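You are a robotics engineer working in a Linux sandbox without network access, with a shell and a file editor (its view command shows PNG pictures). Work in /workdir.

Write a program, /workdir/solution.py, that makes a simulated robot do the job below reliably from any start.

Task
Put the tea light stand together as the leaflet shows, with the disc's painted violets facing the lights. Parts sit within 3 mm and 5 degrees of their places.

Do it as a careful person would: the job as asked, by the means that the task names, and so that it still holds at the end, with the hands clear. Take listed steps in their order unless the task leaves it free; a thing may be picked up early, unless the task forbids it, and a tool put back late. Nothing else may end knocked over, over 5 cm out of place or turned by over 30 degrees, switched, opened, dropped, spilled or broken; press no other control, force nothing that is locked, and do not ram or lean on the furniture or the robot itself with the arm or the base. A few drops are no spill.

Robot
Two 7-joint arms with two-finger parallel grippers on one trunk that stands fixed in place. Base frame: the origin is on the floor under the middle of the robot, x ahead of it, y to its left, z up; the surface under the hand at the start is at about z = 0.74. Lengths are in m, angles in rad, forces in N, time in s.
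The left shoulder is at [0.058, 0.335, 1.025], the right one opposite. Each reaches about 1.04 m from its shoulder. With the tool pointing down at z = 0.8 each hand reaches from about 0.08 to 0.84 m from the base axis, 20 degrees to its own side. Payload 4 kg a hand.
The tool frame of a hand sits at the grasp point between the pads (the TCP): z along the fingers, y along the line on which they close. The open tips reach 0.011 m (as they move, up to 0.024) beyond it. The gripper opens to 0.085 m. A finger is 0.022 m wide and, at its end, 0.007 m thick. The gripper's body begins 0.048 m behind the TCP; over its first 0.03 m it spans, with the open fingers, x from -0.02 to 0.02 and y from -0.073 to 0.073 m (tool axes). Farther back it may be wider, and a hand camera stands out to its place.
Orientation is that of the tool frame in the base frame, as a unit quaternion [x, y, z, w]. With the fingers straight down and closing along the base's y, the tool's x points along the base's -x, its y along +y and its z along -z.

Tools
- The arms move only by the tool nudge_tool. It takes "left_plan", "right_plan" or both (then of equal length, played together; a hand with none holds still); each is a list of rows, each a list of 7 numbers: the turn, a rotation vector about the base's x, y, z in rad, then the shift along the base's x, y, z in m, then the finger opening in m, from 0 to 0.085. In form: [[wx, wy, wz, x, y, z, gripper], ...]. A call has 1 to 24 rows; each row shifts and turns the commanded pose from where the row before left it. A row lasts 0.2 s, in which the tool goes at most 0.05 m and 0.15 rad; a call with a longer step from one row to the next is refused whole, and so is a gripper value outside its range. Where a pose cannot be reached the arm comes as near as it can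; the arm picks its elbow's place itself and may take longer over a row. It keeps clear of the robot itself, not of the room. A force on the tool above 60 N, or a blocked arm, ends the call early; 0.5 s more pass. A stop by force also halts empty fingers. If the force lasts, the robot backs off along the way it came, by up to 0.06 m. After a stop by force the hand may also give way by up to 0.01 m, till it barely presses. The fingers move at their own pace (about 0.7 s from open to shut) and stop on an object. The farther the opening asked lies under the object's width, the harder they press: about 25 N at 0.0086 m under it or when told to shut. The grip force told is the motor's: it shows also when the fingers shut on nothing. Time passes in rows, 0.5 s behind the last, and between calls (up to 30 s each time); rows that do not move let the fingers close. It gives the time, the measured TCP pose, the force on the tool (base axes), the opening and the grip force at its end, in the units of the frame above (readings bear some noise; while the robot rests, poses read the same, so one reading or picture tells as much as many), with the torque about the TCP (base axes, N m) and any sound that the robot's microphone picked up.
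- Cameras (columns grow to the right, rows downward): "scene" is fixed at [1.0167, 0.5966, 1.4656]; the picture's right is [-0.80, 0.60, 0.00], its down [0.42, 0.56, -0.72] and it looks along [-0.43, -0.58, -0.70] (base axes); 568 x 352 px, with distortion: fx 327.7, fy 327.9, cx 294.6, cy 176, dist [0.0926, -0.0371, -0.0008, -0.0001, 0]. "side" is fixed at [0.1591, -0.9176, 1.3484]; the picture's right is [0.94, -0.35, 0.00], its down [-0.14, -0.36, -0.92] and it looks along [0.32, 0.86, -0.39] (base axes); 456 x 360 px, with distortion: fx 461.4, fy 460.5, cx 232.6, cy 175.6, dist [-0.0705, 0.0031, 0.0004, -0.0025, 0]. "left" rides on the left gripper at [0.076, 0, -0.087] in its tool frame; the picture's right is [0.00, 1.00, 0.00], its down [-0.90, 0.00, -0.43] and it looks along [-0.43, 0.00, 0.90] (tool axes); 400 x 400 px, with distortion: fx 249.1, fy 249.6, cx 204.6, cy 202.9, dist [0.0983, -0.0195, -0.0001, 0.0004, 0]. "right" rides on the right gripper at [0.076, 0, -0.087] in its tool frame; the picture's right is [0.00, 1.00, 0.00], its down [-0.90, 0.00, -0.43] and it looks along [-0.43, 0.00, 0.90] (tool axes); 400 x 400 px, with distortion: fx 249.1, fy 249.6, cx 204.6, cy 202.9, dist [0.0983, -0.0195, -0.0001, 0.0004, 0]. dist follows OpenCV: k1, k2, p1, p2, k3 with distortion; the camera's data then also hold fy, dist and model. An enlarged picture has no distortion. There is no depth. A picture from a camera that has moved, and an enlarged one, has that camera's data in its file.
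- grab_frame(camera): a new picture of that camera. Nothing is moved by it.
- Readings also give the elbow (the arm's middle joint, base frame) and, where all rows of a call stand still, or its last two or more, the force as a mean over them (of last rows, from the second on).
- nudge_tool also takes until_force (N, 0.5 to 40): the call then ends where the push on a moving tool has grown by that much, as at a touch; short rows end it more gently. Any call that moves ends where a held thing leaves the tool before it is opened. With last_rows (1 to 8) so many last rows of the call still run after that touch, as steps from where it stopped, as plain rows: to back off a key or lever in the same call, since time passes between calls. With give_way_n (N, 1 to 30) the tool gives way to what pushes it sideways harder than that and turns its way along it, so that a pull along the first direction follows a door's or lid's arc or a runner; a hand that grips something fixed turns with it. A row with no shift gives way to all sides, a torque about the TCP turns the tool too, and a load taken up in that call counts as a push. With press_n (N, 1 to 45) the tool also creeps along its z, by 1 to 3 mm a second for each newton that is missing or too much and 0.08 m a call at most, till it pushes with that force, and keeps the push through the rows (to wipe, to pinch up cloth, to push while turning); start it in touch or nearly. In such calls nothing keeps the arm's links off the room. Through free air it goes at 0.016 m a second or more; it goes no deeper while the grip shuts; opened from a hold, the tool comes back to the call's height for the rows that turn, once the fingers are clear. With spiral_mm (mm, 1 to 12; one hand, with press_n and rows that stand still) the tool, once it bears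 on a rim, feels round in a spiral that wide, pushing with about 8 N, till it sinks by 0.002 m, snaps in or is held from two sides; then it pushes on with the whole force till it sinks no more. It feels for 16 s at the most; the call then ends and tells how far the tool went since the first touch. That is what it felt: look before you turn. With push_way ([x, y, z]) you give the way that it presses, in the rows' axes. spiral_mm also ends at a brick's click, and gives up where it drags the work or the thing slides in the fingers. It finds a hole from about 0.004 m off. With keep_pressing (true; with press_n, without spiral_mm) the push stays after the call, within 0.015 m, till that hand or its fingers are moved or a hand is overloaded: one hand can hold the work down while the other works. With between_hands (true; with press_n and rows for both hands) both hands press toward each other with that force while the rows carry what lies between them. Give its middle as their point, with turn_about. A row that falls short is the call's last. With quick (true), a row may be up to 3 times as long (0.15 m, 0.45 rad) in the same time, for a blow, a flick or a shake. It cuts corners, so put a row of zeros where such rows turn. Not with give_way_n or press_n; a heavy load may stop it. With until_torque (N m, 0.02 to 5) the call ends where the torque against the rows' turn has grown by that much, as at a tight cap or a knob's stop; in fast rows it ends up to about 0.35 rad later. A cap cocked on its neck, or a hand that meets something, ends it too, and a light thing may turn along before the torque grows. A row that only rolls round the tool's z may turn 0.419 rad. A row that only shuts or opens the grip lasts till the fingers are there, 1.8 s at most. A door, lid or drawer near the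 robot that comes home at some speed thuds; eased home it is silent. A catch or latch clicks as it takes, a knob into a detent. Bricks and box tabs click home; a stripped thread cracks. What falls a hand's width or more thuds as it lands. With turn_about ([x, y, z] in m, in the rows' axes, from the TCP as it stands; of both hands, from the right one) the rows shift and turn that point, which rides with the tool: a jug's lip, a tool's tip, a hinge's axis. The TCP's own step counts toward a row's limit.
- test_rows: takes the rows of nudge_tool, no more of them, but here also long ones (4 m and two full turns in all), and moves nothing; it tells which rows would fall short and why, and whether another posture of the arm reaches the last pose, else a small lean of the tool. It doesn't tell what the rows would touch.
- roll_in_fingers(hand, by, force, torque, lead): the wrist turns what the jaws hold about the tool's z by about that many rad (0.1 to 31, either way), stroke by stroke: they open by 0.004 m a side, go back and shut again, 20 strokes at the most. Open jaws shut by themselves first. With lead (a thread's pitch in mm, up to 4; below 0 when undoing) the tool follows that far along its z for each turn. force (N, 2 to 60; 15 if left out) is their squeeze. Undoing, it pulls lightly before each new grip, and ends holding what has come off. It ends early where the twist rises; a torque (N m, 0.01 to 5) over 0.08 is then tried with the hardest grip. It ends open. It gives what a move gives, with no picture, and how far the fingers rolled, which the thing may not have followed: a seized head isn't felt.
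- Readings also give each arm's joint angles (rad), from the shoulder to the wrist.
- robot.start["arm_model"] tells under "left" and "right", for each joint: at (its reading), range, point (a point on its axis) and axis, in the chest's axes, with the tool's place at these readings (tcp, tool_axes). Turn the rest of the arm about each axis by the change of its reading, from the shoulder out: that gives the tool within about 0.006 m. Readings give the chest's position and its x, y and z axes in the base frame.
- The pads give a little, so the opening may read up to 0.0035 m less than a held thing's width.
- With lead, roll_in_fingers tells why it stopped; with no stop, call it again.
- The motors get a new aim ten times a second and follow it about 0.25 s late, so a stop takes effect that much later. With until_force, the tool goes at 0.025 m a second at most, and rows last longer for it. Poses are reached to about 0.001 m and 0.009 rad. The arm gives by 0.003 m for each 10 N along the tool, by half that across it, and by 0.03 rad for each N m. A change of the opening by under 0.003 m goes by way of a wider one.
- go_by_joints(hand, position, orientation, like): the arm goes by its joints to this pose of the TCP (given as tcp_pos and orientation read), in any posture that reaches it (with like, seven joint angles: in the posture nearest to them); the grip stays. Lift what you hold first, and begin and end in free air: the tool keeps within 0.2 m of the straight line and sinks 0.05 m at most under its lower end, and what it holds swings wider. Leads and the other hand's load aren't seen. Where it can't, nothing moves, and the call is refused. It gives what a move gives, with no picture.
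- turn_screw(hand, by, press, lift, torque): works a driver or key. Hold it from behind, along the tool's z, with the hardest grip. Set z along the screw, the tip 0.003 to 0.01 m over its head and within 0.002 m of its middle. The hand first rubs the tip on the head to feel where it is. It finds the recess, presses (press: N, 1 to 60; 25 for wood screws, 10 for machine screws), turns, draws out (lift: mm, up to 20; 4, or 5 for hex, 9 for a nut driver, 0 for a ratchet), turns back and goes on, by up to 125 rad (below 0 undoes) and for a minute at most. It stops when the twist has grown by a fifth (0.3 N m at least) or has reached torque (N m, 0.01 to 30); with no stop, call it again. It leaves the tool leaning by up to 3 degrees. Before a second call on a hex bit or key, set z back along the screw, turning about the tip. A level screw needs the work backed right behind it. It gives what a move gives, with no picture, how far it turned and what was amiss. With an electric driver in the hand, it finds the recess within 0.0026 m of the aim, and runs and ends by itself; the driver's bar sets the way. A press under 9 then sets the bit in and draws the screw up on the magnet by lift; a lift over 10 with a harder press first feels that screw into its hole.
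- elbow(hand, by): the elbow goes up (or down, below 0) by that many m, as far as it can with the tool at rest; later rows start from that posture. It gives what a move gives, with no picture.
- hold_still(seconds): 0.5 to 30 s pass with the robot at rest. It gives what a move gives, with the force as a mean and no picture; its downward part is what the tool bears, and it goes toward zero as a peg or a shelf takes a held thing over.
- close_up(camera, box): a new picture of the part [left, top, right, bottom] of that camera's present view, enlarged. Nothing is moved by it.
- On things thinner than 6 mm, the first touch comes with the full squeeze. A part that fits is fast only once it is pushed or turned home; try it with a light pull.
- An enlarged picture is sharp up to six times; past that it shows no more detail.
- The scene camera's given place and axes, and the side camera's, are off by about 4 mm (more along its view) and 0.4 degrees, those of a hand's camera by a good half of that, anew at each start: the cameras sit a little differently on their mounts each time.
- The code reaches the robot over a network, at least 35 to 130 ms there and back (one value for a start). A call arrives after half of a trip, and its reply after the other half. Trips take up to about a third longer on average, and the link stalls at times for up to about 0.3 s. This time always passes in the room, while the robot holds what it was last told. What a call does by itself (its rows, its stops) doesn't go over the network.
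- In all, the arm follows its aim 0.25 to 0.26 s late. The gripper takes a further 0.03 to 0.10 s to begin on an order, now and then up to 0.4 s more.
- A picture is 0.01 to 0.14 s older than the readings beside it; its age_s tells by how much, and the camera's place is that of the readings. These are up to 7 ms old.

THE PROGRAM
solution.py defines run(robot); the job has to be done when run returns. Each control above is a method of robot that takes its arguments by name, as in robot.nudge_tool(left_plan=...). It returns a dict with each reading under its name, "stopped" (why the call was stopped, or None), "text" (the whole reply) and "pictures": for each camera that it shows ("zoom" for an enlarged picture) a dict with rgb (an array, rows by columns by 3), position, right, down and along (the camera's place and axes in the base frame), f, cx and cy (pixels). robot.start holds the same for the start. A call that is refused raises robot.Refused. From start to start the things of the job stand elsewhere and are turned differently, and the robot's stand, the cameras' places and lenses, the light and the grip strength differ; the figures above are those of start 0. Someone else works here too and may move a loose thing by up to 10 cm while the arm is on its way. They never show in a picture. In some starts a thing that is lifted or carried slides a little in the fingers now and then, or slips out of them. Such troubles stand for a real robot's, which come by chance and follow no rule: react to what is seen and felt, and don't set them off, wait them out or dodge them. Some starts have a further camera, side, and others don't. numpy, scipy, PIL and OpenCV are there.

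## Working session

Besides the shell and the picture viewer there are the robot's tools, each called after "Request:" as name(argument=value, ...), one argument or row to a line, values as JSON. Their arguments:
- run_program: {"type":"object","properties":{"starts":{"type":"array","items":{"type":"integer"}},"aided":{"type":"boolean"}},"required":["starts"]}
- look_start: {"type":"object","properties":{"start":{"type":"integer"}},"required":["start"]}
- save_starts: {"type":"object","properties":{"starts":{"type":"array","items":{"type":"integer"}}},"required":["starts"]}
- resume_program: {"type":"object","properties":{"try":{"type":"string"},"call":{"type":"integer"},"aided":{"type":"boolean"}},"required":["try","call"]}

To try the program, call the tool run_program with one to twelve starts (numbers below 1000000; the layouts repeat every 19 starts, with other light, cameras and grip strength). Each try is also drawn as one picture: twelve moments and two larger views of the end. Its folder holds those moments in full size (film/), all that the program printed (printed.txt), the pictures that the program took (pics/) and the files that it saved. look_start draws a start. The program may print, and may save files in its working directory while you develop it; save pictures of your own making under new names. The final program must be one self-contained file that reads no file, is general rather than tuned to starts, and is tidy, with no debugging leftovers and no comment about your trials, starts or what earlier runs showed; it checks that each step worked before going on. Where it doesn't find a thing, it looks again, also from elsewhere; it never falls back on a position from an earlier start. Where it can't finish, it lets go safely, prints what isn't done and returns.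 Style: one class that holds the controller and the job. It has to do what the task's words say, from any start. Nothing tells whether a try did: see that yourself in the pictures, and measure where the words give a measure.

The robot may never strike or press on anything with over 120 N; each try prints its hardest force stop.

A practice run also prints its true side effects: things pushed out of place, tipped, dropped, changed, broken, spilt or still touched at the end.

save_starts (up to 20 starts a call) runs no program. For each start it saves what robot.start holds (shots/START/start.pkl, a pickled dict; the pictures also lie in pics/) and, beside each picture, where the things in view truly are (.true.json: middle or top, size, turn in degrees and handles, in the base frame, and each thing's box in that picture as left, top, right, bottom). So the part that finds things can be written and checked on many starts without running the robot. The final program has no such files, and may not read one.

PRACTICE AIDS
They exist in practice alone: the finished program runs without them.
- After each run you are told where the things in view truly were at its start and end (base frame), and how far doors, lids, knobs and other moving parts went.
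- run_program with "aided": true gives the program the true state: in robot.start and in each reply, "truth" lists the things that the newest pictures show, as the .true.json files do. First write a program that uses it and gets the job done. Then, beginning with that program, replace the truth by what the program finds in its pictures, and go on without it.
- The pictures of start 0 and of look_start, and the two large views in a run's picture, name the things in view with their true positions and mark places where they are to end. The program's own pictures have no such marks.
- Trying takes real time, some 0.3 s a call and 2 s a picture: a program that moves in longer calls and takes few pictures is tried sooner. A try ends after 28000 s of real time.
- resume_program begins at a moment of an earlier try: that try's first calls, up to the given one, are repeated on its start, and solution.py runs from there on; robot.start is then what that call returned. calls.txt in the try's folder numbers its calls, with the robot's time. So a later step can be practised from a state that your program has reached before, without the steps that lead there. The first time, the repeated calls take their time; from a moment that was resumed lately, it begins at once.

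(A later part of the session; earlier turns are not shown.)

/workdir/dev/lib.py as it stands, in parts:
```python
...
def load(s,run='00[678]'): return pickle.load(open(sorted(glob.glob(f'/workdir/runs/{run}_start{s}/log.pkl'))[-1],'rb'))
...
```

```bash
cd /workdir && cat src/b_parts.py
```

```text
# ---------------------------------------------------------------- the parts

# Stand: origin in the middle of its top, x along the slot, y from the recesses toward the slot.
STAND_HALF = np.array([0.1, 0.06, 0.015])
RECESSES = [np.array([side * 0.056, -0.02, 0.0]) for side in (-1, 1)]
SLOT = np.array([0.0, 0.04, 0.0])
RINGS = [circle(recess - 0.007 * Z, 0.0206, "grey", "ridge", 0.0008) for recess in RECESSES]
BORES = [circle(recess - 0.001 * Z, 0.0269, "grey", "rise") for recess in RECESSES]
SLOT_LINE = [line(SLOT - [0.04, 0, 0.0006], SLOT + [0.04, 0, -0.0006], Y, "grey", "groove", 0.0012, 40)]
EDGES = [line(middle + along, middle - along, outward, "wood", "fall", 0.0005, 12)
         for outward, along in ((X, 0.045 * Y), (-X, 0.045 * Y), (Y, 0.085 * X), (-Y, 0.085 * X))
         for middle in (outward * (STAND_HALF + 0.0004) - 0.0005 * Z, outward * (STAND_HALF - 0.0004) - 0.029 * Z)]
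STAND_OUTLINE = RINGS + BORES + SLOT_LINE + EDGES

# A part reaches `height` below its origin and sits `sunk` deep in the stand. The fingers come at it with `opening`,
# close to `width` on the point `pivot` below the origin, and reach `bite` beyond that point.
# Lights and chimneys: origin in the middle of the upper rim, z up the axis.
LIGHT = SimpleNamespace(name="tea light", radius=0.019, height=0.022, sunk=0.012, view_distance=0.13,
                        opening=0.058, width=0.038, pivot=0.0055, bite=0.0045,
                        outline=[circle(0 * Z, 0.01853, "wax", "fall", 0.0004, 72)],
                        held_outline=[circle(0 * Z, 0.0184, "wax", "fall", 0.0004, 72)])
CHIMNEY = SimpleNamespace(name="chimney", radius=0.026, height=0.065, sunk=0.012, view_distance=0.09,
                          opening=0.072, width=0.052, pivot=0.026, bite=0.014,
                          outline=[circle(0 * Z, 0.02462, "grey", "groove", 0.0012, 72)],
                          held_outline=[circle(0 * Z, radius, "grey", "step", 0.0002, 72) for radius in (0.0235, 0.026)])

# Disc: origin in its middle, the violets facing -y, z up as in the leaflet, with the half flower beside it.
HALF_FLOWER = -0.25
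DISC = SimpleNamespace(name="disc", radius=0.06, height=0.06, sunk=0.019, view_distance=0.12,
                       opening=0.03, width=0.0012, pivot=0.0, bite=-0.003,
                       outline=[circle(face * Y, 0.06, "grey", "rise", count=90, turn=np.pi / 2 * X)
                                for face in (-0.0006, 0.0006)])
DEEPEST_SEEN = 0.043
HOLDER_HALF = np.array([0.065, 0.035, 0.016])
LEAFLET = SimpleNamespace(width=0.42, height=0.265, slope=1.78)

# Edges of the open finger pads, in the tool frame.
PADS = [line(np.multiply(start, mirror), np.multiply(end, mirror), outward * mirror, "grey", profile, 0.0002)
        for mirror in ([1, 1, 1], [1, -1, 1])
        for start, end, outward, profile in [
            ([-0.011, 0.0427, -0.025], [-0.011, 0.0427, 0.004], -Y, "rise"),
            ([-0.006, 0.0424, 0.0102], [0.006, 0.0424, 0.0102], -Y, "rise"),
            ([0.011, 0.0493, -0.025], [0.011, 0.0493, -0.002], Y, "fall"),
            ([0.011, 0.0442, -0.025], [0.011, 0.0442, 0.004], -Y, "fall"),
            ([0.011, 0.0448, -0.0267], [0.011, 0.0482, -0.0267], -Z, "fall"),
            ([-0.011, 0.043, -0.0267], [-0.011, 0.047, -0.0267], -Z, "rise"),
            ([0.011, 0.043, 0.0072], [0.011, 0.047, 0.0072], Z, "rise")]]


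def is_toppled(kind, pose):
    return kind is not DISC and lean_of(pose) > 0.75


def fit_mount(views):
    """How the camera sits on its mount, from pictures of the open fingers."""
    def tool_of(parameters, view):
        return view.pose @ inverse(CAMERA @ frame(parameters[:3], parameters[3:]))

    parameters, support = fit(views, PADS, tool_of, [0.002] * 3 + [0.003] * 3,
                              [0.006, 0.004, 0.002, 0.001, 0.0005, 0.0005])
    return frame(parameters[:3], parameters[3:]), support.min()


# ---------------------------------------------------------------- searching the table

CELL = 0.002
CELLS = np.stack(np.meshgrid(np.arange(0.2, 1.02, CELL), np.arange(-0.6, 0.66, CELL), indexing="ij"), axis=-1)


def colour_cast(pictures, table):
    """The colour in which a camera shows the grey table."""
    colours = []
    for picture in pictures:
        view = make_view(picture)
        spots = np.array([[x, y, table] for x in np.arange(0.34, 0.7, 0.01) for y in np.arange(-0.4, 0.5, 0.01)])
        pixels = project(view, spots)[0]
        columns, rows = pixels[in_picture(view, pixels)].astype(int).T
        colours.append(picture["rgb"][rows, columns] + 1.0)
    colours = np.vstack(colours)
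    colours /= colours.mean(axis=1, keepdims=True)
    blueness = colours[:, 2] - colours[:, 0]
    return np.median(colours[blueness >= np.percentile(blueness, 35)], axis=0)


def plan_view(view, image, height):
    """An image of a view laid onto a level plane, with the mask of the cells that it covers."""
    pixels = project(view, np.dstack([CELLS, np.full(CELLS.shape[:2], height)]))[0]
    return sample(image, pixels), in_picture(view, pixels).astype(np.float32)


def mosaic(views, image_of, height):
    layers = [plan_view(view, image_of(view).astype(np.float32), height) for view in views]
    return sum(image * mask for image, mask in layers) / np.maximum(sum(mask for _, mask in layers), 1)


def kernel_cells(reach):
    steps = CELL * np.arange(-round(reach / CELL), round(reach / CELL) + 1)
    return np.stack(np.meshgrid(steps, steps, indexing="ij"), axis=-1)


def average_over(image, mask):
    return cv2.filter2D(image, -1, (mask / mask.sum()).astype(np.float32), borderType=cv2.BORDER_REPLICATE)


def ring_average(image, inner, outer):
    radius = norm(kernel_cells(outer))
    return average_over(image, (radius >= inner) & (radius <= outer))


def peaks(score, count, spacing, least):
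    """The cells of the highest separate peaks."""
    score, found = score.copy(), []
    while len(found) < count and score.max() > least:
        found.append(np.unravel_index(score.argmax(), score.shape))
        score[norm(CELLS - CELLS[found[-1]]) < spacing] = least
    return found


def dark_lines(view, point, width):
    """How much darker than both its sides each pixel is, for lines up to a width near a point."""
    size = int(np.clip(width * project(view, point)[1], 3, 60)) | 1
    element = cv2.getStructuringElement(cv2.MORPH_ELLIPSE, (size, size))
    return cv2.morphologyEx(blurred(view.grey, 0.6), cv2.MORPH_BLACKHAT, element)


def is_wood(view):
    return (view.wood > 0.25) & (view.lilac < 0.02)


def in_front_of(leaflet):
    """The mask of the cells that the leaflet doesn't cover or hide."""
    if leaflet is None:
        return np.ones(CELLS.shape[:2], bool)
    local = apply(inverse(leaflet), np.insert(CELLS, 2, 0, axis=-1))
    return (local[..., 0] < 0) | (np.abs(local[..., 1]) > LEAFLET.width / 2)


def stand_outline_shows(view, pose, points):
    """Which points can be seen, and which of each side's upper and lower edge outlines the wood."""
    outside = np.sign(points) * (np.abs(points) > STAND_HALF - 0.002) * [1, 1, 0]
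    side_shows = ((apply(inverse(pose), view.pose[:3, 3]) - points) * outside).sum(axis=1) > 0
    outlines = side_shows == (points[:, 2] < -STAND_HALF[2])
    return outlines & ~view.hidden(apply(pose, points)) if view.hidden else outlines


def fit_stand(views, guess, rise=0.001):
    return fit_pose(views, STAND_OUTLINE, guess, [0.01, 0.01, rise, FIXED, FIXED, 0.1], REACHES[1:], stand_outline_shows)


def fit_stand_and_aim(views, guess, aim_slack):
    """Fits the stand together with a small turn of the camera about the finger pads, which they can't tell."""
    pads = frame(apply(inverse(CAMERA), -0.008 * Z))

    def aim_of(parameters):
        return pads @ frame(turn=[*parameters[4:], 0]) @ inverse(pads)

    def stand_of(parameters):
        return guess @ frame(parameters[:3], parameters[3] * Z)

    def pose_of(parameters, view):
        return view.pose @ inverse(view.pose @ aim_of(parameters)) @ stand_of(parameters)

    parameters, support = fit(views, STAND_OUTLINE, pose_of, [0.01, 0.01, 0.003, 0.1, aim_slack, aim_slack],
                              REACHES, stand_outline_shows)
    return stand_of(parameters), aim_of(parameters), support.mean()


def find_stand(views, table, free, last_pose=None):
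    """The stand is the wooden top with two dark rings at the right distance and a slot beside them."""
    if last_pose is not None:
        near = views_of(views, last_pose[:3, 3], -0.03)
        if support_of(near, EDGES, last_pose) > 0.6:
            return last_pose
    top = table + 2 * STAND_HALF[2]
    wood = mosaic(views, is_wood, top)
    dark = mosaic(views, lambda view: np.minimum(dark_lines(view, ground_point(view, top), 0.018), 0.5), top)
    score = (ring_average(dark, 0.02, 0.027) - ring_average(dark, 0.03, 0.037)) * ring_average(wood, 0.03, 0.037) ** 2
    holes = [np.append(CELLS[cell], top) for cell in peaks(score * free, 8, 0.03, 0.04)]
    best, best_support = None, 0.45
    for first, second in permutations(holes, 2):
        if abs(norm(second - first) - norm(RECESSES[1] - RECESSES[0])) < 0.01:
            guess = frame((first + second) / 2, azimuth(second - first) * Z) @ frame(-RECESSES[0][1] * Y)
            near = views_of(views, guess[:3, 3], -0.03)
            pose, _ = fit_stand(near, guess)
            support = min(support_of(near, features, pose) for features in (BORES[:1], BORES[1:], SLOT_LINE))
            if support > best_support:
                best, best_support = pose, support
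    return best


def support_of(views, features, pose, reach=0.003):
    """The share of an outline that the views show where a pose puts it."""
    hits = [find_feature(view, pose, feature, reach) for view in views for feature in features]
    return sum((hit.seen & hit.found).sum() for hit in hits) / max(sum(hit.seen.sum() for hit in hits), 20)


def ground_point(view, height):
    """Where the middle of a picture meets a level plane."""
    ray = rays(view, view.size / 2)
    return view.pose[:3, 3] + ray * (height - view.pose[2, 3]) / min(ray[2], -0.1)


def views_of(views, point, margin=0.0):
    """The views that have a point in the picture, with a margin around it."""
    def shows(view):
        pixel, scale = project(view, point)
        return scale < 1e5 and (pixel > margin * scale).all() and (pixel < view.size - margin * scale).all()

    return [view for view in views if shows(view)]


def rim_response(view, kind, point):
    if kind is LIGHT:
        return view.pale_wax
    return np.minimum(dark_lines(view, point, 0.005), 0.3)


def spot_rounds(views, kind, table, free):
    """Places that may be the upper rim of a light or a chimney, the likeliest first."""
    height = table + kind.height + 0.005
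    scores = []
    for view in views:
        image, mask = plan_view(view, rim_response(view, kind, ground_point(view, height)), height)
        inside, outside = ((0, 0.016), (0.022, 0.028)) if kind is LIGHT else ((0.021, 0.029), (0.032, 0.04))
        if kind is LIGHT:
            score = ring_average(image, *inside) - ring_average(image, *outside)
            score -= 2 * np.sqrt(np.maximum(ring_average(image ** 2, 0, 0.012) - ring_average(image, 0, 0.012) ** 2, 0))
        else:
            score = ring_average(image, *inside) - 0.7 * (ring_average(image, *outside) + ring_average(image, 0, 0.016))
        scores.append(score * (ring_average(mask, 0, kind.radius) > 0.8))
    least = 0.15 if kind is LIGHT else 0.008
    return [np.append(CELLS[cell], height) for cell in peaks(np.max(scores, axis=0) * free, 8, 0.025, least)]


def search_round(views, kind, spot, span, rise):
    """The best of a grid of places and leans of a light or chimney around a spot."""
    leans = [0 * Z] + [lean * way for lean in (0.15, 0.3, 0.45) for way in unit_circle(round(lean * 40))]
    steps = np.arange(-span, span + 1e-6, 0.0025)
    places = spot + np.array([[x, y, z] for x in steps for y in steps for z in np.arange(-rise, rise + 1e-6, 0.004)])
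    rims = np.array([unit_circle(20) @ rotation(lean).T for lean in leans], np.float32)
    total = np.zeros((len(places), len(leans)))
    for view in views:
        image = blurred(rim_response(view, kind, spot), 0.0012 * project(view, spot)[1])
        for radius, sign in ((0.0165, 1), (0.021, -1)) if kind is LIGHT else ((0.025, 1),):
            shape = project(view, spot + radius * rims)[0] - project(view, spot)[0]
            middles, scales = project(view, places)
            scales = np.float32(scales / project(view, spot)[1])
            total += sign * sample(image, np.float32(middles)[:, None, None]
                                   + scales[:, None, None, None] * np.float32(shape)).mean(axis=-1)
    place, lean = np.unravel_index(total.argmax(), total.shape)
    return frame(places[place], leans[lean])


def fit_round(views, kind, guess, slack=(0.01, 0.01, 0.01, 0.2, 0.2)):
    return fit_pose(views, kind.outline, guess, [*slack, FIXED], REACHES[2:])


def looks_like_wax(views, pose):
    spots = apply(pose, np.vstack([radius * unit_circle(12) for radius in (0.008, 0.012, 0.015)]))
    lilac, grey = np.swapaxes([[sample(image, project(view, spots)[0]) for image in (view.lilac, view.grey)]
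                               for view in views], 0, 1)
    return np.median(lilac, axis=1).max() > 0.015 and grey.std(axis=1).min() < 0.07


def find_rounds(views, kind, ground, free):
    """Poses and support of lights or chimneys that stand at about a height."""
    for spot in spot_rounds(views, kind, ground, free):
        near = views_of(views, spot, 0.7 * kind.radius)
        if near:
            pose, support = fit_round(near, kind, search_round(near, kind, spot, 0.01, 0.008))
            support *= [facing(pose, view.pose) > 0.25 for view in near]
            support = (support.mean() + support.max()) / 2
            if (support > 0.45 and pose[2, 3] > ground + kind.height - 0.008 and not is_toppled(kind, pose)
                    and (kind is CHIMNEY or looks_like_wax(near, pose))):
                yield pose, support


def measure_round(views, kind, guess):
    """The pose of a light or chimney from close views, or None. One that hardly leans stands flat."""
    pose, support = best_of(fit_round(views, kind, start) for start in
                            (guess, search_round(views, kind, guess[:3, 3], 0.0125, 0.008)))
    if support.mean() < 0.45 or support.min() < 0.25:
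        return None
    if lean_of(pose) < 0.085:
        pose, _ = fit_round(views, kind, frame(pose[:3, 3]), (0.01, 0.01, 0.01, FIXED, FIXED))
    return pose


def search_held_round(view, kind, tool, expected):
    """The likeliest ways in which a light or chimney may have slid and turned between the pads."""
    slides = [[x, 0, z] for z in np.arange(-0.003, kind.pivot + kind.bite + 0.003, 0.0015)
              for x in np.arange(-0.018, 0.0181, 0.0015) if abs(x) < 0.006 + 0.6 * z]
    places = expected[:3, 3] + slides @ tool[:3, :3].T
    turns = np.outer(np.linspace(-0.36, 0.36, 19), tool[:3, 1])
    rims = np.array([unit_circle(32) @ (rotation(turn) @ expected[:3, :3]).T for turn in turns])

    def ring(image, radius):
        return sample(image, project(view, places[:, None, None] + radius * rims)[0])

    if kind is LIGHT:
        score = (ring(view.wax, 0.0177) - ring(view.wax, 0.0195)).mean(axis=-1)
    else:
        inside, rim, outside = (ring(view.grey, radius) for radius in (0.0221, 0.0246, 0.0271))
        score = (np.minimum(np.minimum(np.abs(inside - rim), np.abs(outside - rim)), 0.25)
                 * (np.abs(rim - np.median(rim, axis=-1, keepdims=True)) < 0.2)).mean(axis=-1)
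    for place, turn in zip(*np.unravel_index(np.argsort(-score, axis=None)[:4], score.shape)):
        yield frame(places[place], turns[turn]) @ shifted(expected, -expected[:3, 3])


def fit_held_round(view, kind, tool, expected):
    """Where a light or chimney is in the fingers."""
    def fit_from(guess):
        return fit_pose([view], kind.held_outline, guess, [0.003, 0.003, 0.003, 0.05, 0.05, FIXED], CLOSE_REACHES)

    pose, support = best_of(map(fit_from, chain([expected], search_held_round(view, kind, tool, expected))), 0.8)
    return pose if support[0] > 0.5 else expected


def disc_silhouette(view, pose, points):
    """Which points of the disc's two edges outline it in a view, leaving out what a slot hides."""
    sight = apply(inverse(pose), view.pose[:3, 3]) - points
    rim_faces_camera = (sight * points * [1, 0, 1]).sum(axis=1) > 0
    return (rim_faces_camera == (sight[:, 1] * points[:, 1] < 0)) & (points @ pose[2, :3] > -0.025)


def fit_disc(views, guess):
    return fit_pose(views, DISC.outline, guess, [0.01, 0.01, 0.003, 0.06, FIXED, 0.1], REACHES, disc_silhouette)


def search_disc(views, guess):
    return best_of(fit_disc(views, guess @ frame(along * X, turn * Z))
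                   for turn in (0, -0.14, 0.14) for along in (0, -0.012, 0.012))


def find_disc(views, table, free):
    """The disc is an upright circle with a dark rim, standing in a wooden block."""
    def darkness(view):
        lines = dark_lines(view, ground_point(view, table), 0.01)
        return cv2.dilate(np.clip(np.maximum(lines, np.median(view.grey) - view.grey - 0.3), 0, 0.3), np.ones((5, 5)))

    middle = table + 0.07
    rim = [(0.057 * np.cos(angle), mosaic(views, darkness, middle + 0.057 * np.sin(angle)))
           for angle in (-0.1, 0.35, 0.7, 1.05, 1.4)]
    wood = ring_average(mosaic(views, is_wood, table + 2 * HOLDER_HALF[2]), 0, 0.05)
    yaws = np.arange(0, np.pi, 0.07)

    def along(image, yaw, by):
        return np.roll(image, np.round(by / CELL * np.array([np.cos(yaw), np.sin(yaw)])).astype(int), (0, 1))

    scores = np.array([sum(along(image, yaw, side * reach) - along(image, yaw, side * (0.05 + reach / 3))
                           for reach, image in rim for side in (-1, 1)) for yaw in yaws])
    for cell in peaks(scores.max(axis=0) * (wood > 0.1) * free, 3, 0.04, 0.5):
        guess = frame(np.append(CELLS[cell], middle), yaws[scores[:, cell[0], cell[1]].argmax()] * Z)
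        near = views_of(views, guess[:3, 3], -0.02)
        if near:
            pose, support = search_disc(near, guess)
            if np.sort(support)[-2:].mean() > 0.55:
                return pose
    return None


def measure_disc(views, guess):
    """The pose of the disc from close views of both faces, or None. The leaves tell its front, the half flower its top."""
    pose, support = search_disc(views, guess)
    if support.mean() < 0.5:
        return None
    ways = unit_circle(120)[:, [1, 2, 0]]
    spots = np.array([radius * ways for radius in np.arange(0.024, 0.0561, 0.002)])
    greenness = [np.mean(sample(view.leaf, project(view, apply(pose, spots))[0]) > 0.08) for view in views]
    front = views[int(np.argmax(greenness))]
    if max(greenness) < 0.015:
        return None
    if apply(inverse(pose), front.pose[:3, 3])[1] > 0:
        pose = pose @ frame(turn=np.pi * Z)
    petals = (sample(front.lilac, project(front, apply(pose, spots[-4:-1]))[0]) > 0.08).mean(axis=0)
    way = petals * (ways @ pose[2, :3] > -0.6) @ ways
    roll = np.arctan2(way[0], way[2]) - HALF_FLOWER
    return pose @ frame(turn=roll * Y) if abs(roll) > 0.3 else pose


def fit_held_disc(view, tool, expected):
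    """Where a held disc has slid down to; beyond DEEPEST_SEEN from the TCP it is at least that far.

    The camera sees the disc edge-on, as a line between the fingers. The ray along which it ends touches the rim.
    """
    angles = np.linspace(0.88, 1.09, 140)
    probes = (apply(inverse(tool), view.pose[:3, 3]) * [1, 0, 1]
              + 0.115 * np.column_stack([-np.sin(angles), 0 * angles, np.cos(angles)]))
    grey = blurred(view.grey, 1.2)
    middle, *sides = (sample(grey, project(view, apply(tool, probes + side * Y))[0]) for side in (0, -0.0014, 0.0014))
    contrast = np.maximum((sides - middle).min(axis=0), (middle - sides).min(axis=0))
    end = angles[np.cumsum(np.clip(contrast, 0, 0.14) - 0.06).argmax()]
    inward = tool[:3, :3] @ [np.cos(end), 0, np.sin(end)]
    return shifted(expected, (DISC.radius - inward @ (expected - view.pose)[:3, 3]) / inward[2] * Z)


def bare_table(views, table):
    """For each cell of the bare table, how far it is from anything else: a thing, an edge, or what wasn't seen."""
    def plain(view):
        grey = cv2.medianBlur(np.uint8(np.clip(80 * (view.grey - 4), 0, 255)), 9)
        steps = cv2.morphologyEx(grey, cv2.MORPH_GRADIENT, np.ones((7, 7)))
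        return (steps < 7) & (np.abs(cv2.blur(view.wood, (9, 9))) < 0.15)

    room = CELL * cv2.distanceTransform(np.uint8(mosaic(views, plain, table) > 0.7), cv2.DIST_L2, 5)
    patches = cv2.connectedComponents(np.uint8(room > 0.008))[1]
    sizes = np.bincount(patches.ravel(), weights=room.ravel() > 0.008)
    return room * (patches == sizes.argmax())


def printed_points(views):
    """Places of the marks that two views share."""
    sift, matcher, marks, points = cv2.SIFT_create(500), cv2.BFMatcher(), [], [np.zeros((0, 3))]
    for view in views:
        keys, codes = sift.detectAndCompute(np.uint8(np.clip(np.exp(view.grey) / 3 - 30, 0, 255)), None)
        if len(keys) > 30:
            marks.append((view.pose[:3, 3], rays(view, np.array([key.pt for key in keys])), codes))
    for (first, first_rays, first_codes), (second, second_rays, second_codes) in combinations(marks, 2):
        pairs = np.array([(best.queryIdx, best.trainIdx) for best, runner_up
                          in matcher.knnMatch(first_codes, second_codes, 2) if best.distance < 0.75 * runner_up.distance])
        if len(pairs) and norm(second - first) > 0.05:
            one, other = first_rays[pairs[:, 0]], second_rays[pairs[:, 1]]
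            across = np.cross(one, other)
            depth = (np.cross(second - first, other) * across).sum(axis=1) / (norm(across) ** 2 + 1e-12)
            meet = (np.abs(across @ (second - first)) < 0.003 * norm(across)) & (depth > 0.15) & (depth < 0.9)
            points.append(first + one[meet] * depth[meet, None])
    return np.vstack(points)


def find_leaflet(views, table):
    """The leaflet is the steep printed plane of cream paper. Its frame lies mid-foot, x pointing behind it."""
    points = printed_points(views)
    points = points[points[:, 2] > table + 0.01]
    if len(points) < 20:
        return None
    feet = []
    for yaw in np.arange(-1.2, 1.2, 0.01):
        local = apply(frame(turn=-yaw * Z), points)
        depth = local[:, 0] - (local[:, 2] - table) / LEAFLET.slope
        ordered = np.sort(depth)
        foot = ordered[(np.searchsorted(ordered, ordered + 0.008) - np.arange(len(depth))).argmax()] + 0.004
        feet.append((yaw, foot, local[np.abs(depth - foot) <= 0.0041, 1]))
    yaw, foot, marks = max(feet, key=lambda entry: len(entry[2]))
    if len(marks) < 20:
        return None
    plane = frame(turn=yaw * Z) @ frame([foot, np.median(marks), table])
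    steps = np.linspace(-LEAFLET.width, LEAFLET.width, 201)
    spots = apply(plane, [[[height / LEAFLET.slope, step, height] for step in steps] for height in np.arange(0.01, 0.13, 0.01)])
    paper = np.zeros(len(steps))
    for view in views:
        pixels = project(view, spots)[0]
        paper += (np.sign(sample(view.wood, pixels) - 0.06) * in_picture(view, pixels)).mean(axis=0)
    return plane @ frame(steps[np.convolve(np.clip(paper, -0.5, 0.5), np.ones(101), "same").argmax()] * Y)
```

```bash
cd /workdir && cat src/b_toppled.py dev/hooks.py; cat dev/sumup.py
```

```text
# ---------------------------------------------------------------- parts that have fallen over

FAINT_EDGE = 10


def sketch_of(view, table, known=()):
    """A view with its sharp edges as squared complex slopes, but for those of known things, given as clouds of points."""
    scale, edges, covered = project(view, ground_point(view, table))[1], 0, np.zeros(view.grey.shape, np.uint8)
    for image in (view.grey, 2 * view.lilac):
        down, right = np.gradient(blurred(image, 1) - blurred(image, 0.0015 * scale + 1), np.float32(1 / scale))
        edges += (right + 1j * down) ** 2
    for points in known:
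        cv2.fillConvexPoly(covered, cv2.convexHull(np.int32(project(view, points)[0])), 1)
    clear = np.float32(thickened(covered, 0.01 * scale) == 0)
    return SimpleNamespace(**vars(view), scale=scale, clear=clear, edges=edges * clear)


def changes(sketch, earlier, table):
    """A sketch without the edges that an earlier one from about the same place has too."""
    camera = sketch.pose[:3, 3]
    ways = rays(sketch, np.moveaxis(np.indices(sketch.edges.shape)[::-1], 0, -1))
    pixels = project(earlier, camera + ways * (table + 0.015 - camera[2]) / np.minimum(ways[..., 2:], -0.1))[0]
    now, before = (blurred(abs(one.edges), 0.0007 * one.scale) for one in (sketch, earlier))
    parallax = 0.004 + 0.05 * apart(sketch.pose, earlier.pose)
    new = now > 2 * sample(thickened(before, parallax * earlier.scale), pixels)
    clear = sketch.clear * in_picture(earlier, pixels)
    return SimpleNamespace(**{**vars(sketch), "clear": clear, "edges": sketch.edges * clear * new})


def edge_ways(sketch, blur):
    """A sketch with the way across its edges as a doubled angle. Faint edges count like strong ones."""
    edges = sketch.edges
    cos, sin, strength = (blurred(image, blur * sketch.scale) for image in (edges.real, edges.imag, abs(edges)))
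    full = np.sqrt(strength * thickened(strength, 0.0015 * sketch.scale)) + FAINT_EDGE ** 2
    return SimpleNamespace(**vars(sketch), cos=cos / full, sin=sin / full)


def cylinder_outline(kind):
    """Points, directions and weights of the edges that show from +x and +z. Sides that run on count against it."""
    ring, radius, end = unit_circle(18), kind.radius - (0.0003 if kind is LIGHT else 0.001), kind.height / 2
    edges = [(radius * way + end * Z, np.cross(Z, way), 1) for way in ring]
    edges += [(radius * way - end * Z, np.cross(Z, way), 1) for way in ring if way[0] > 0 and kind is LIGHT]
    edges += [(side * radius * Y + way * along * Z, Z, 1 if along < end else -1) for side in (-1, 1) for way in (-1, 1)
              for along in (*np.arange(0.0025, end, 0.005), end + 0.005, end + 0.01)]
    points, directions, weights = map(np.array, zip(*edges))
    return points, directions, weights / weights[weights > 0].sum()


def best_cylinder(views, kind, middles, axes):
    """Of many cylinders the one whose outline the new edges follow best, and how well they do."""
    points, directions, weights = cylinder_outline(kind)
    total, count = np.zeros(len(middles)), np.full(len(middles), 0.7)
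    for view in views:
        sight = view.pose[:3, 3] - middles
        near_ends = axes * np.where((axes * sight).sum(axis=1, keepdims=True) < 0, -1, 1)
        across = unit(np.cross(near_ends, sight))
        bases = np.stack([np.cross(across, near_ends), across, near_ends], axis=1)
        pixels, onward = (project(view, middles[:, None] + (points + by * directions) @ bases)[0] for by in (0, 1e-3))
        way, seen = (unit(onward - pixels) @ [1j, -1]) ** 2, in_picture(view, pixels)
        total += seen * np.maximum(way.real * sample(view.cos, pixels) + way.imag * sample(view.sin, pixels), 0) @ weights
        count += (seen * sample(view.clear, pixels)).mean(axis=1)
    best = np.argmax(total / count)
    return middles[best], axes[best], total[best] / count[best]


def topness(views, kind, end):
    """How much speaks for an end being the top: a light's wax, or that a chimney's end faces up or the robot."""
    if kind is CHIMNEY:
        return end[2, 2] - 0.3 * end[0, 2]
    spots = apply(end, 0.012 * unit_circle(12))
    return sum(max(facing(end, view.pose) - 0.1, 0)
               * min(np.median(sample(view.lilac, project(view, spots)[0])) - 0.025, 0.025) for view in views)


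def fit_toppled(sketches, kind, spot):
    """The pose of a light or chimney that lies any way up near a spot, and how well it matches."""
    coarse, fine = ([edge_ways(sketch, blur) for sketch in sketches] for blur in (0.001, 0.0004))
    steps, ways = np.arange(-0.028, 0.03, 0.004), np.array([*unit_circle(24)[:12], Z])
    offsets = np.array(list(product(steps, steps, (-0.008, 0, 0.009, 0.02, 0.03))))
    middles, axes = np.repeat(spot + offsets, len(ways), axis=0), np.tile(ways, (len(offsets), 1))
    jitter = np.random.default_rng(0).normal(size=(2, 2000, 3)) * np.linspace(0, 1, 2000)[:, None] ** 0.3
    for views, spread in ((coarse, 1), (coarse, 0.5), (coarse, 0.3), (fine, 0.1), (fine, 0)):
        middle, axis, match = best_cylinder(views, kind, middles, axes)
        middles, axes = middle + 0.005 * spread * jitter[0], unit(axis + 0.35 * spread * jitter[1])
    ends = [frame(middle + kind.height / 2 * way, tilt_onto(way)) for way in (axis, -axis)]
    return max(ends, key=lambda end: topness(sketches, kind, end)), match


def find_toppled(sketches, kind, table, free):
    """Poses and support of lights or chimneys that lie any way up, from sketches of what has changed."""
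    clutter = mosaic([edge_ways(sketch, 0.001) for sketch in sketches], lambda view: np.hypot(view.cos, view.sin), table + 0.025)
    for cell in peaks(ring_average(clutter, 0, 0.035) * free, 8, 0.04, 0.04):
        spot = np.append(CELLS[cell], table + kind.radius)
        pose, match = fit_toppled(views_of(sketches, spot), kind, spot)
        if match > 0.2:
            yield pose, match + 0.3


def measure_toppled(views, kind, middle):
    """The pose of a toppled light or chimney from close views, or None."""
    pose, match = fit_toppled([sketch_of(view, middle[2]) for view in views], kind, middle)
    return pose if match > 0.22 else None


# ======== development hooks
import pickle, time, traceback
np.set_printoptions(precision=1, suppress=True, linewidth=250)
_LOG = []; _F = open('trace.txt', 'w'); _JOB = []; _D = [0]
def _fmt(v):
    if isinstance(v, np.ndarray) and v.shape == (4, 4):
        up = v[:3, 2] * (1 if v[2, 2] > -.3 else -1)
        return f"<{1e3 * v[:3, 3]} y{np.degrees(azimuth(v[:3, 0])):.1f} t{np.degrees(tilt_onto(up))[:2]}>"
    if isinstance(v, np.ndarray): return str(np.round(v, 2).tolist()) if v.size < 10 else f'arr{v.shape}'
    if isinstance(v, SimpleNamespace): return getattr(v, 'name', None) or (v.kind.name + _fmt(getattr(v, 'pose', '')) if hasattr(v, 'kind') else 'v')
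    if isinstance(v, (list, tuple)): return '(' + ' '.join(map(_fmt, v[:6])) + ')'
    if isinstance(v, (float, np.floating)): return f'{v:.4f}'
    return '' if isinstance(v, Assembler) else str(v)
def _say(*a):
    print(f"{_JOB[0].readings['clock']:6.1f} #{len(_LOG):3d} {_JOB[0].hand[0]}", '  ' * _D[0], *a, file=_F, flush=True)
def _truth(j):
    ts = [t for t in j.readings.get('truth') or [] if t['name'] in ('tea light', 'glass chimney', 'finished violet disc')]
    if not ts: return ''
    t = min(ts, key=lambda t: norm(t['centre'] - j.tool()[:3, 3])); return f"TRUE {t['name'][-5:]} {t['centre']} t{t['tilt']}"
def _wrap(owner, name, enter=False, state=False):
    f = owner[name] if isinstance(owner, dict) else getattr(owner, name)
    def g(*a, **k):
        if enter: _say(name, *map(_fmt, a)); _D[0] += 1
        t = time.process_time()
        try: r = f(*a, **k)
        except Exception as e:
            if enter: _say('!!', name, repr(e)[:200])
            raise
        finally:
            if enter: _D[0] -= 1
        j = _JOB[0]
        if not enter or state:
            _say(name, *([] if enter else map(_fmt, a)), '->', _fmt(r), *((_fmt(j.tool()), 'w', j.reading('width'), 'F', j.reading('wrist_force'), 'in', _fmt(j.load.in_hand) if j.load else '', _truth(j)) if state else (f'{time.process_time() - t:.1f}s',)))
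        return r
    if isinstance(owner, dict): owner[name] = g
    else: setattr(owner, name, g)
for _n in 'survey fetch deliver check put_aside insert set_down'.split(): _wrap(Assembler, _n, enter=True)
for _n in 'take_hold hover let_go'.split(): _wrap(Assembler, _n, enter=True, state=True)
for _n in 'creep lower measure_load hold_plumb grip'.split(): _wrap(Assembler, _n, state=True)
for _n in 'next_pair route'.split(): _wrap(Assembler, _n)
for _n in 'fit_mount fit_stand fit_stand_and_aim find_disc fit_toppled measure_round measure_disc fit_held_round'.split(): _wrap(globals(), _n)
_picture = Assembler.picture
def _logged(self, box):
    import sys
    p = dict(_picture(self, box)); fr = sys._getframe(1)
    while fr.f_code.co_name in ('zoom', 'look', '<listcomp>', 'g'): fr = fr.f_back
    q = {k: v for k, v in p.items() if k != 'rgb'}
    q.update(jpg=cv2.imencode('.png', p['rgb'])[1], tag=fr.f_code.co_name, cam=self.hand, box=box, tool=self.tool(), width=self.reading('width'), mount=self.arm.mount, cast=self.arm.cast, truth=self.readings.get('truth'), stand=self.stand, joints=self.reading('joint angles'), load=self.load and (self.load.kind.name, self.load.in_hand))
    _LOG.append(q); return p
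Assembler.picture = _logged
_travel = Assembler.travel
def _travel2(self, goal, *a):
    try: _travel(self, goal, *a)
    finally:
        st, tw = arm_shape(self.hand, goal)
        _say('travel', _fmt(goal), f'miss {1e3 * self.miss(goal):.1f} strain {st:.2f} twist {tw:.2f}', 'q', np.round(self.reading('joint angles'), 2).tolist())
Assembler.travel = _travel2
_clear_path = clear_path
def clear_path(*a):
    r = _clear_path(*a)
    if _JOB[0].load: _say('carry', (1e3 * r[::10, :3]).astype(int).tolist())
    return r
_play = Assembler.play
def _play2(self, *a, **k):
    try: return _play(self, *a, **k)
    except RuntimeError:
        _say('STOP', self.readings['stopped'], _fmt(self.tool()), self.reading('width'), _truth(self), self.readings['text'][-200:].replace('\n', ' ')); raise
Assembler.play = _play2
_note = Assembler.note
def _note2(self, kind, sightings):
    t = time.process_time(); sightings = sorted(sightings, key=lambda s: -s[1]); _note(self, kind, sightings)
    _say('note', kind.name, _fmt(sightings), '=>', _fmt([p.pose for p in self.loose if p.kind is kind]), f'{time.process_time() - t:.1f}s')
Assembler.note = _note2
MOST_SETBACKS = 5
def run(robot):
    j = Assembler(robot); _JOB[:] = [j]
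    try: j.run()
    except Exception: print(traceback.format_exc()[-700:])
    finally:
        if 'hardest' in j.readings['text']: print(j.readings['text'][j.readings['text'].index('hardest'):][:70])
        for q in _LOG:
            if q['tag'] == 'sweep' and q['box'][1] < 100: q['mount'], q['cast'] = j.arms[q['cam']].mount, j.arms[q['cam']].cast
        pickle.dump(_LOG, open('log.pkl', 'wb'))
# compact summary of runs: retries, regrips, re-erects, final errors (aided logs)
import sys,re
exec(open('/workdir/dev/lib.py').read())
for f in sorted(glob.glob(f'/workdir/runs/{sys.argv[1]}/trace.txt')):
    txt=open(f).read(); o=[]
    for l in txt.splitlines():
        if m:=re.search(r' (insert|set_down)  (\w*)',l): o.append('\n   ' *0+('|'+m[2][:1].upper() if m[1]=='insert' else '|down'))
        elif m:=re.search(r' lower .* -> (-?[\d.]+)',l): o.append(f'{float(m[1])*1e3:.0f}')
        elif re.search(r' take_hold  ',l): o.append('h')
        elif re.search(r'\d [lr]  survey',l): o.append('S')
        elif m:=re.search(r'(\d+)\.\d #\s*(\d+) [lr]    !! \w+ \w+\((.*)\)',l): o.append(f'<{m[1]}s #{m[2]} {m[3][:50]}>')
    print(f.split('/')[-2],' '.join(o))
```

```bash
cd /workdir && grep -B6 'fell short' runs/023_start230/trace.txt | cut -c1-330 | head -30; python3 - <<'E'
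import pickle,glob
f=glob.glob('/workdir/shots/*/start.pkl')[0]
s=pickle.load(open(f,'rb'))
m=s['arm_model']['left']
print(m.keys() if isinstance(m,dict) else type(m))
print(str(m)[:1500])
E
```

```text
 141.3 # 45 l    measure_load  -> None <[ 565.3 -234.7  799.6] y6.7 t[  5.3 -44.4]> w 0.038 F [-0.1, -0.7, 0.0] in <[ 3.8  0.1 14.4] y9.2 t[ -0.1 -43.6]> TRUE light [0.579, -0.232, 0.781] t0
 141.3 # 45 l  deliver 
 141.3 # 45 l    set_down  <[451.2 108.5 762.1] y54.0 t[-52.9 -72.8]>
 141.3 # 45 l      hover  <[451.2 108.5 762.1] y54.0 t[-52.9 -72.8]>
 141.3 # 45 l        carry [[565, -234, 805], [525, -177, 809], [490, -119, 811], [464, -61, 861], [449, -3, 862], [444, 53, 846], [443, 111, 824]]
 156.2 # 45 l        travel <[443.8 111.5 824.6] y135.3 t[-22.2 -41.3]> miss 34.9 strain 0.00 twist -0.19 q [-0.19, 1.43, -1.5, 2.53, 2.3, 1.67, 1.31]
 156.2 # 45 l        !! hover RuntimeError('the arm fell short')
 156.2 # 45 l      !! set_down RuntimeError('the arm fell short')
 156.2 # 45 l    !! deliver RuntimeError('the arm fell short')
dict_keys(['at', 'range', 'point', 'axis', 'slides', 'tcp', 'tool_axes'])
{'at': [-0.08831, 0.2604, -0.64054, 1.49156, 0.15586, 1.44059, 2.58448], 'range': [[-3.05433, 3.05433], [-2.19911, 2.19911], [-3.05433, 3.05433], [0.03491, 2.53073], [-3.05433, 3.05433], [-2.04204, 2.04204], [-3.05433, 3.05433]], 'point': [[0.06, 0.33, -0.1284], [0.0595, 0.3354, 0.0], [0.1129, 0.3465, 0.2033], [0.1637, 0.3458, 0.4076], [0.336, 0.2313, 0.3816], [0.4251, 0.1757, 0.3679], [0.4251, 0.1755, 0.2004]], 'axis': [[0.0, 0.0, -1.0], [-0.0881, 0.9961, 0.0], [0.2565, 0.0227, 0.9663], [0.5045, 0.8496, -0.1539], [0.8421, -0.5235, -0.1294], [0.5279, 0.8493, 0.0], [0.0004, -0.0002, -1.0]], 'slides': [False, False, False, False, False, False, False], 'tcp': [0.4251, 0.1755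, 0.0584], 'tool_axes': [[-1.0, -0.001, -0.0004], [-0.001, 1.0, -0.0002], [0.0004, -0.0002, -1.0]]}
```

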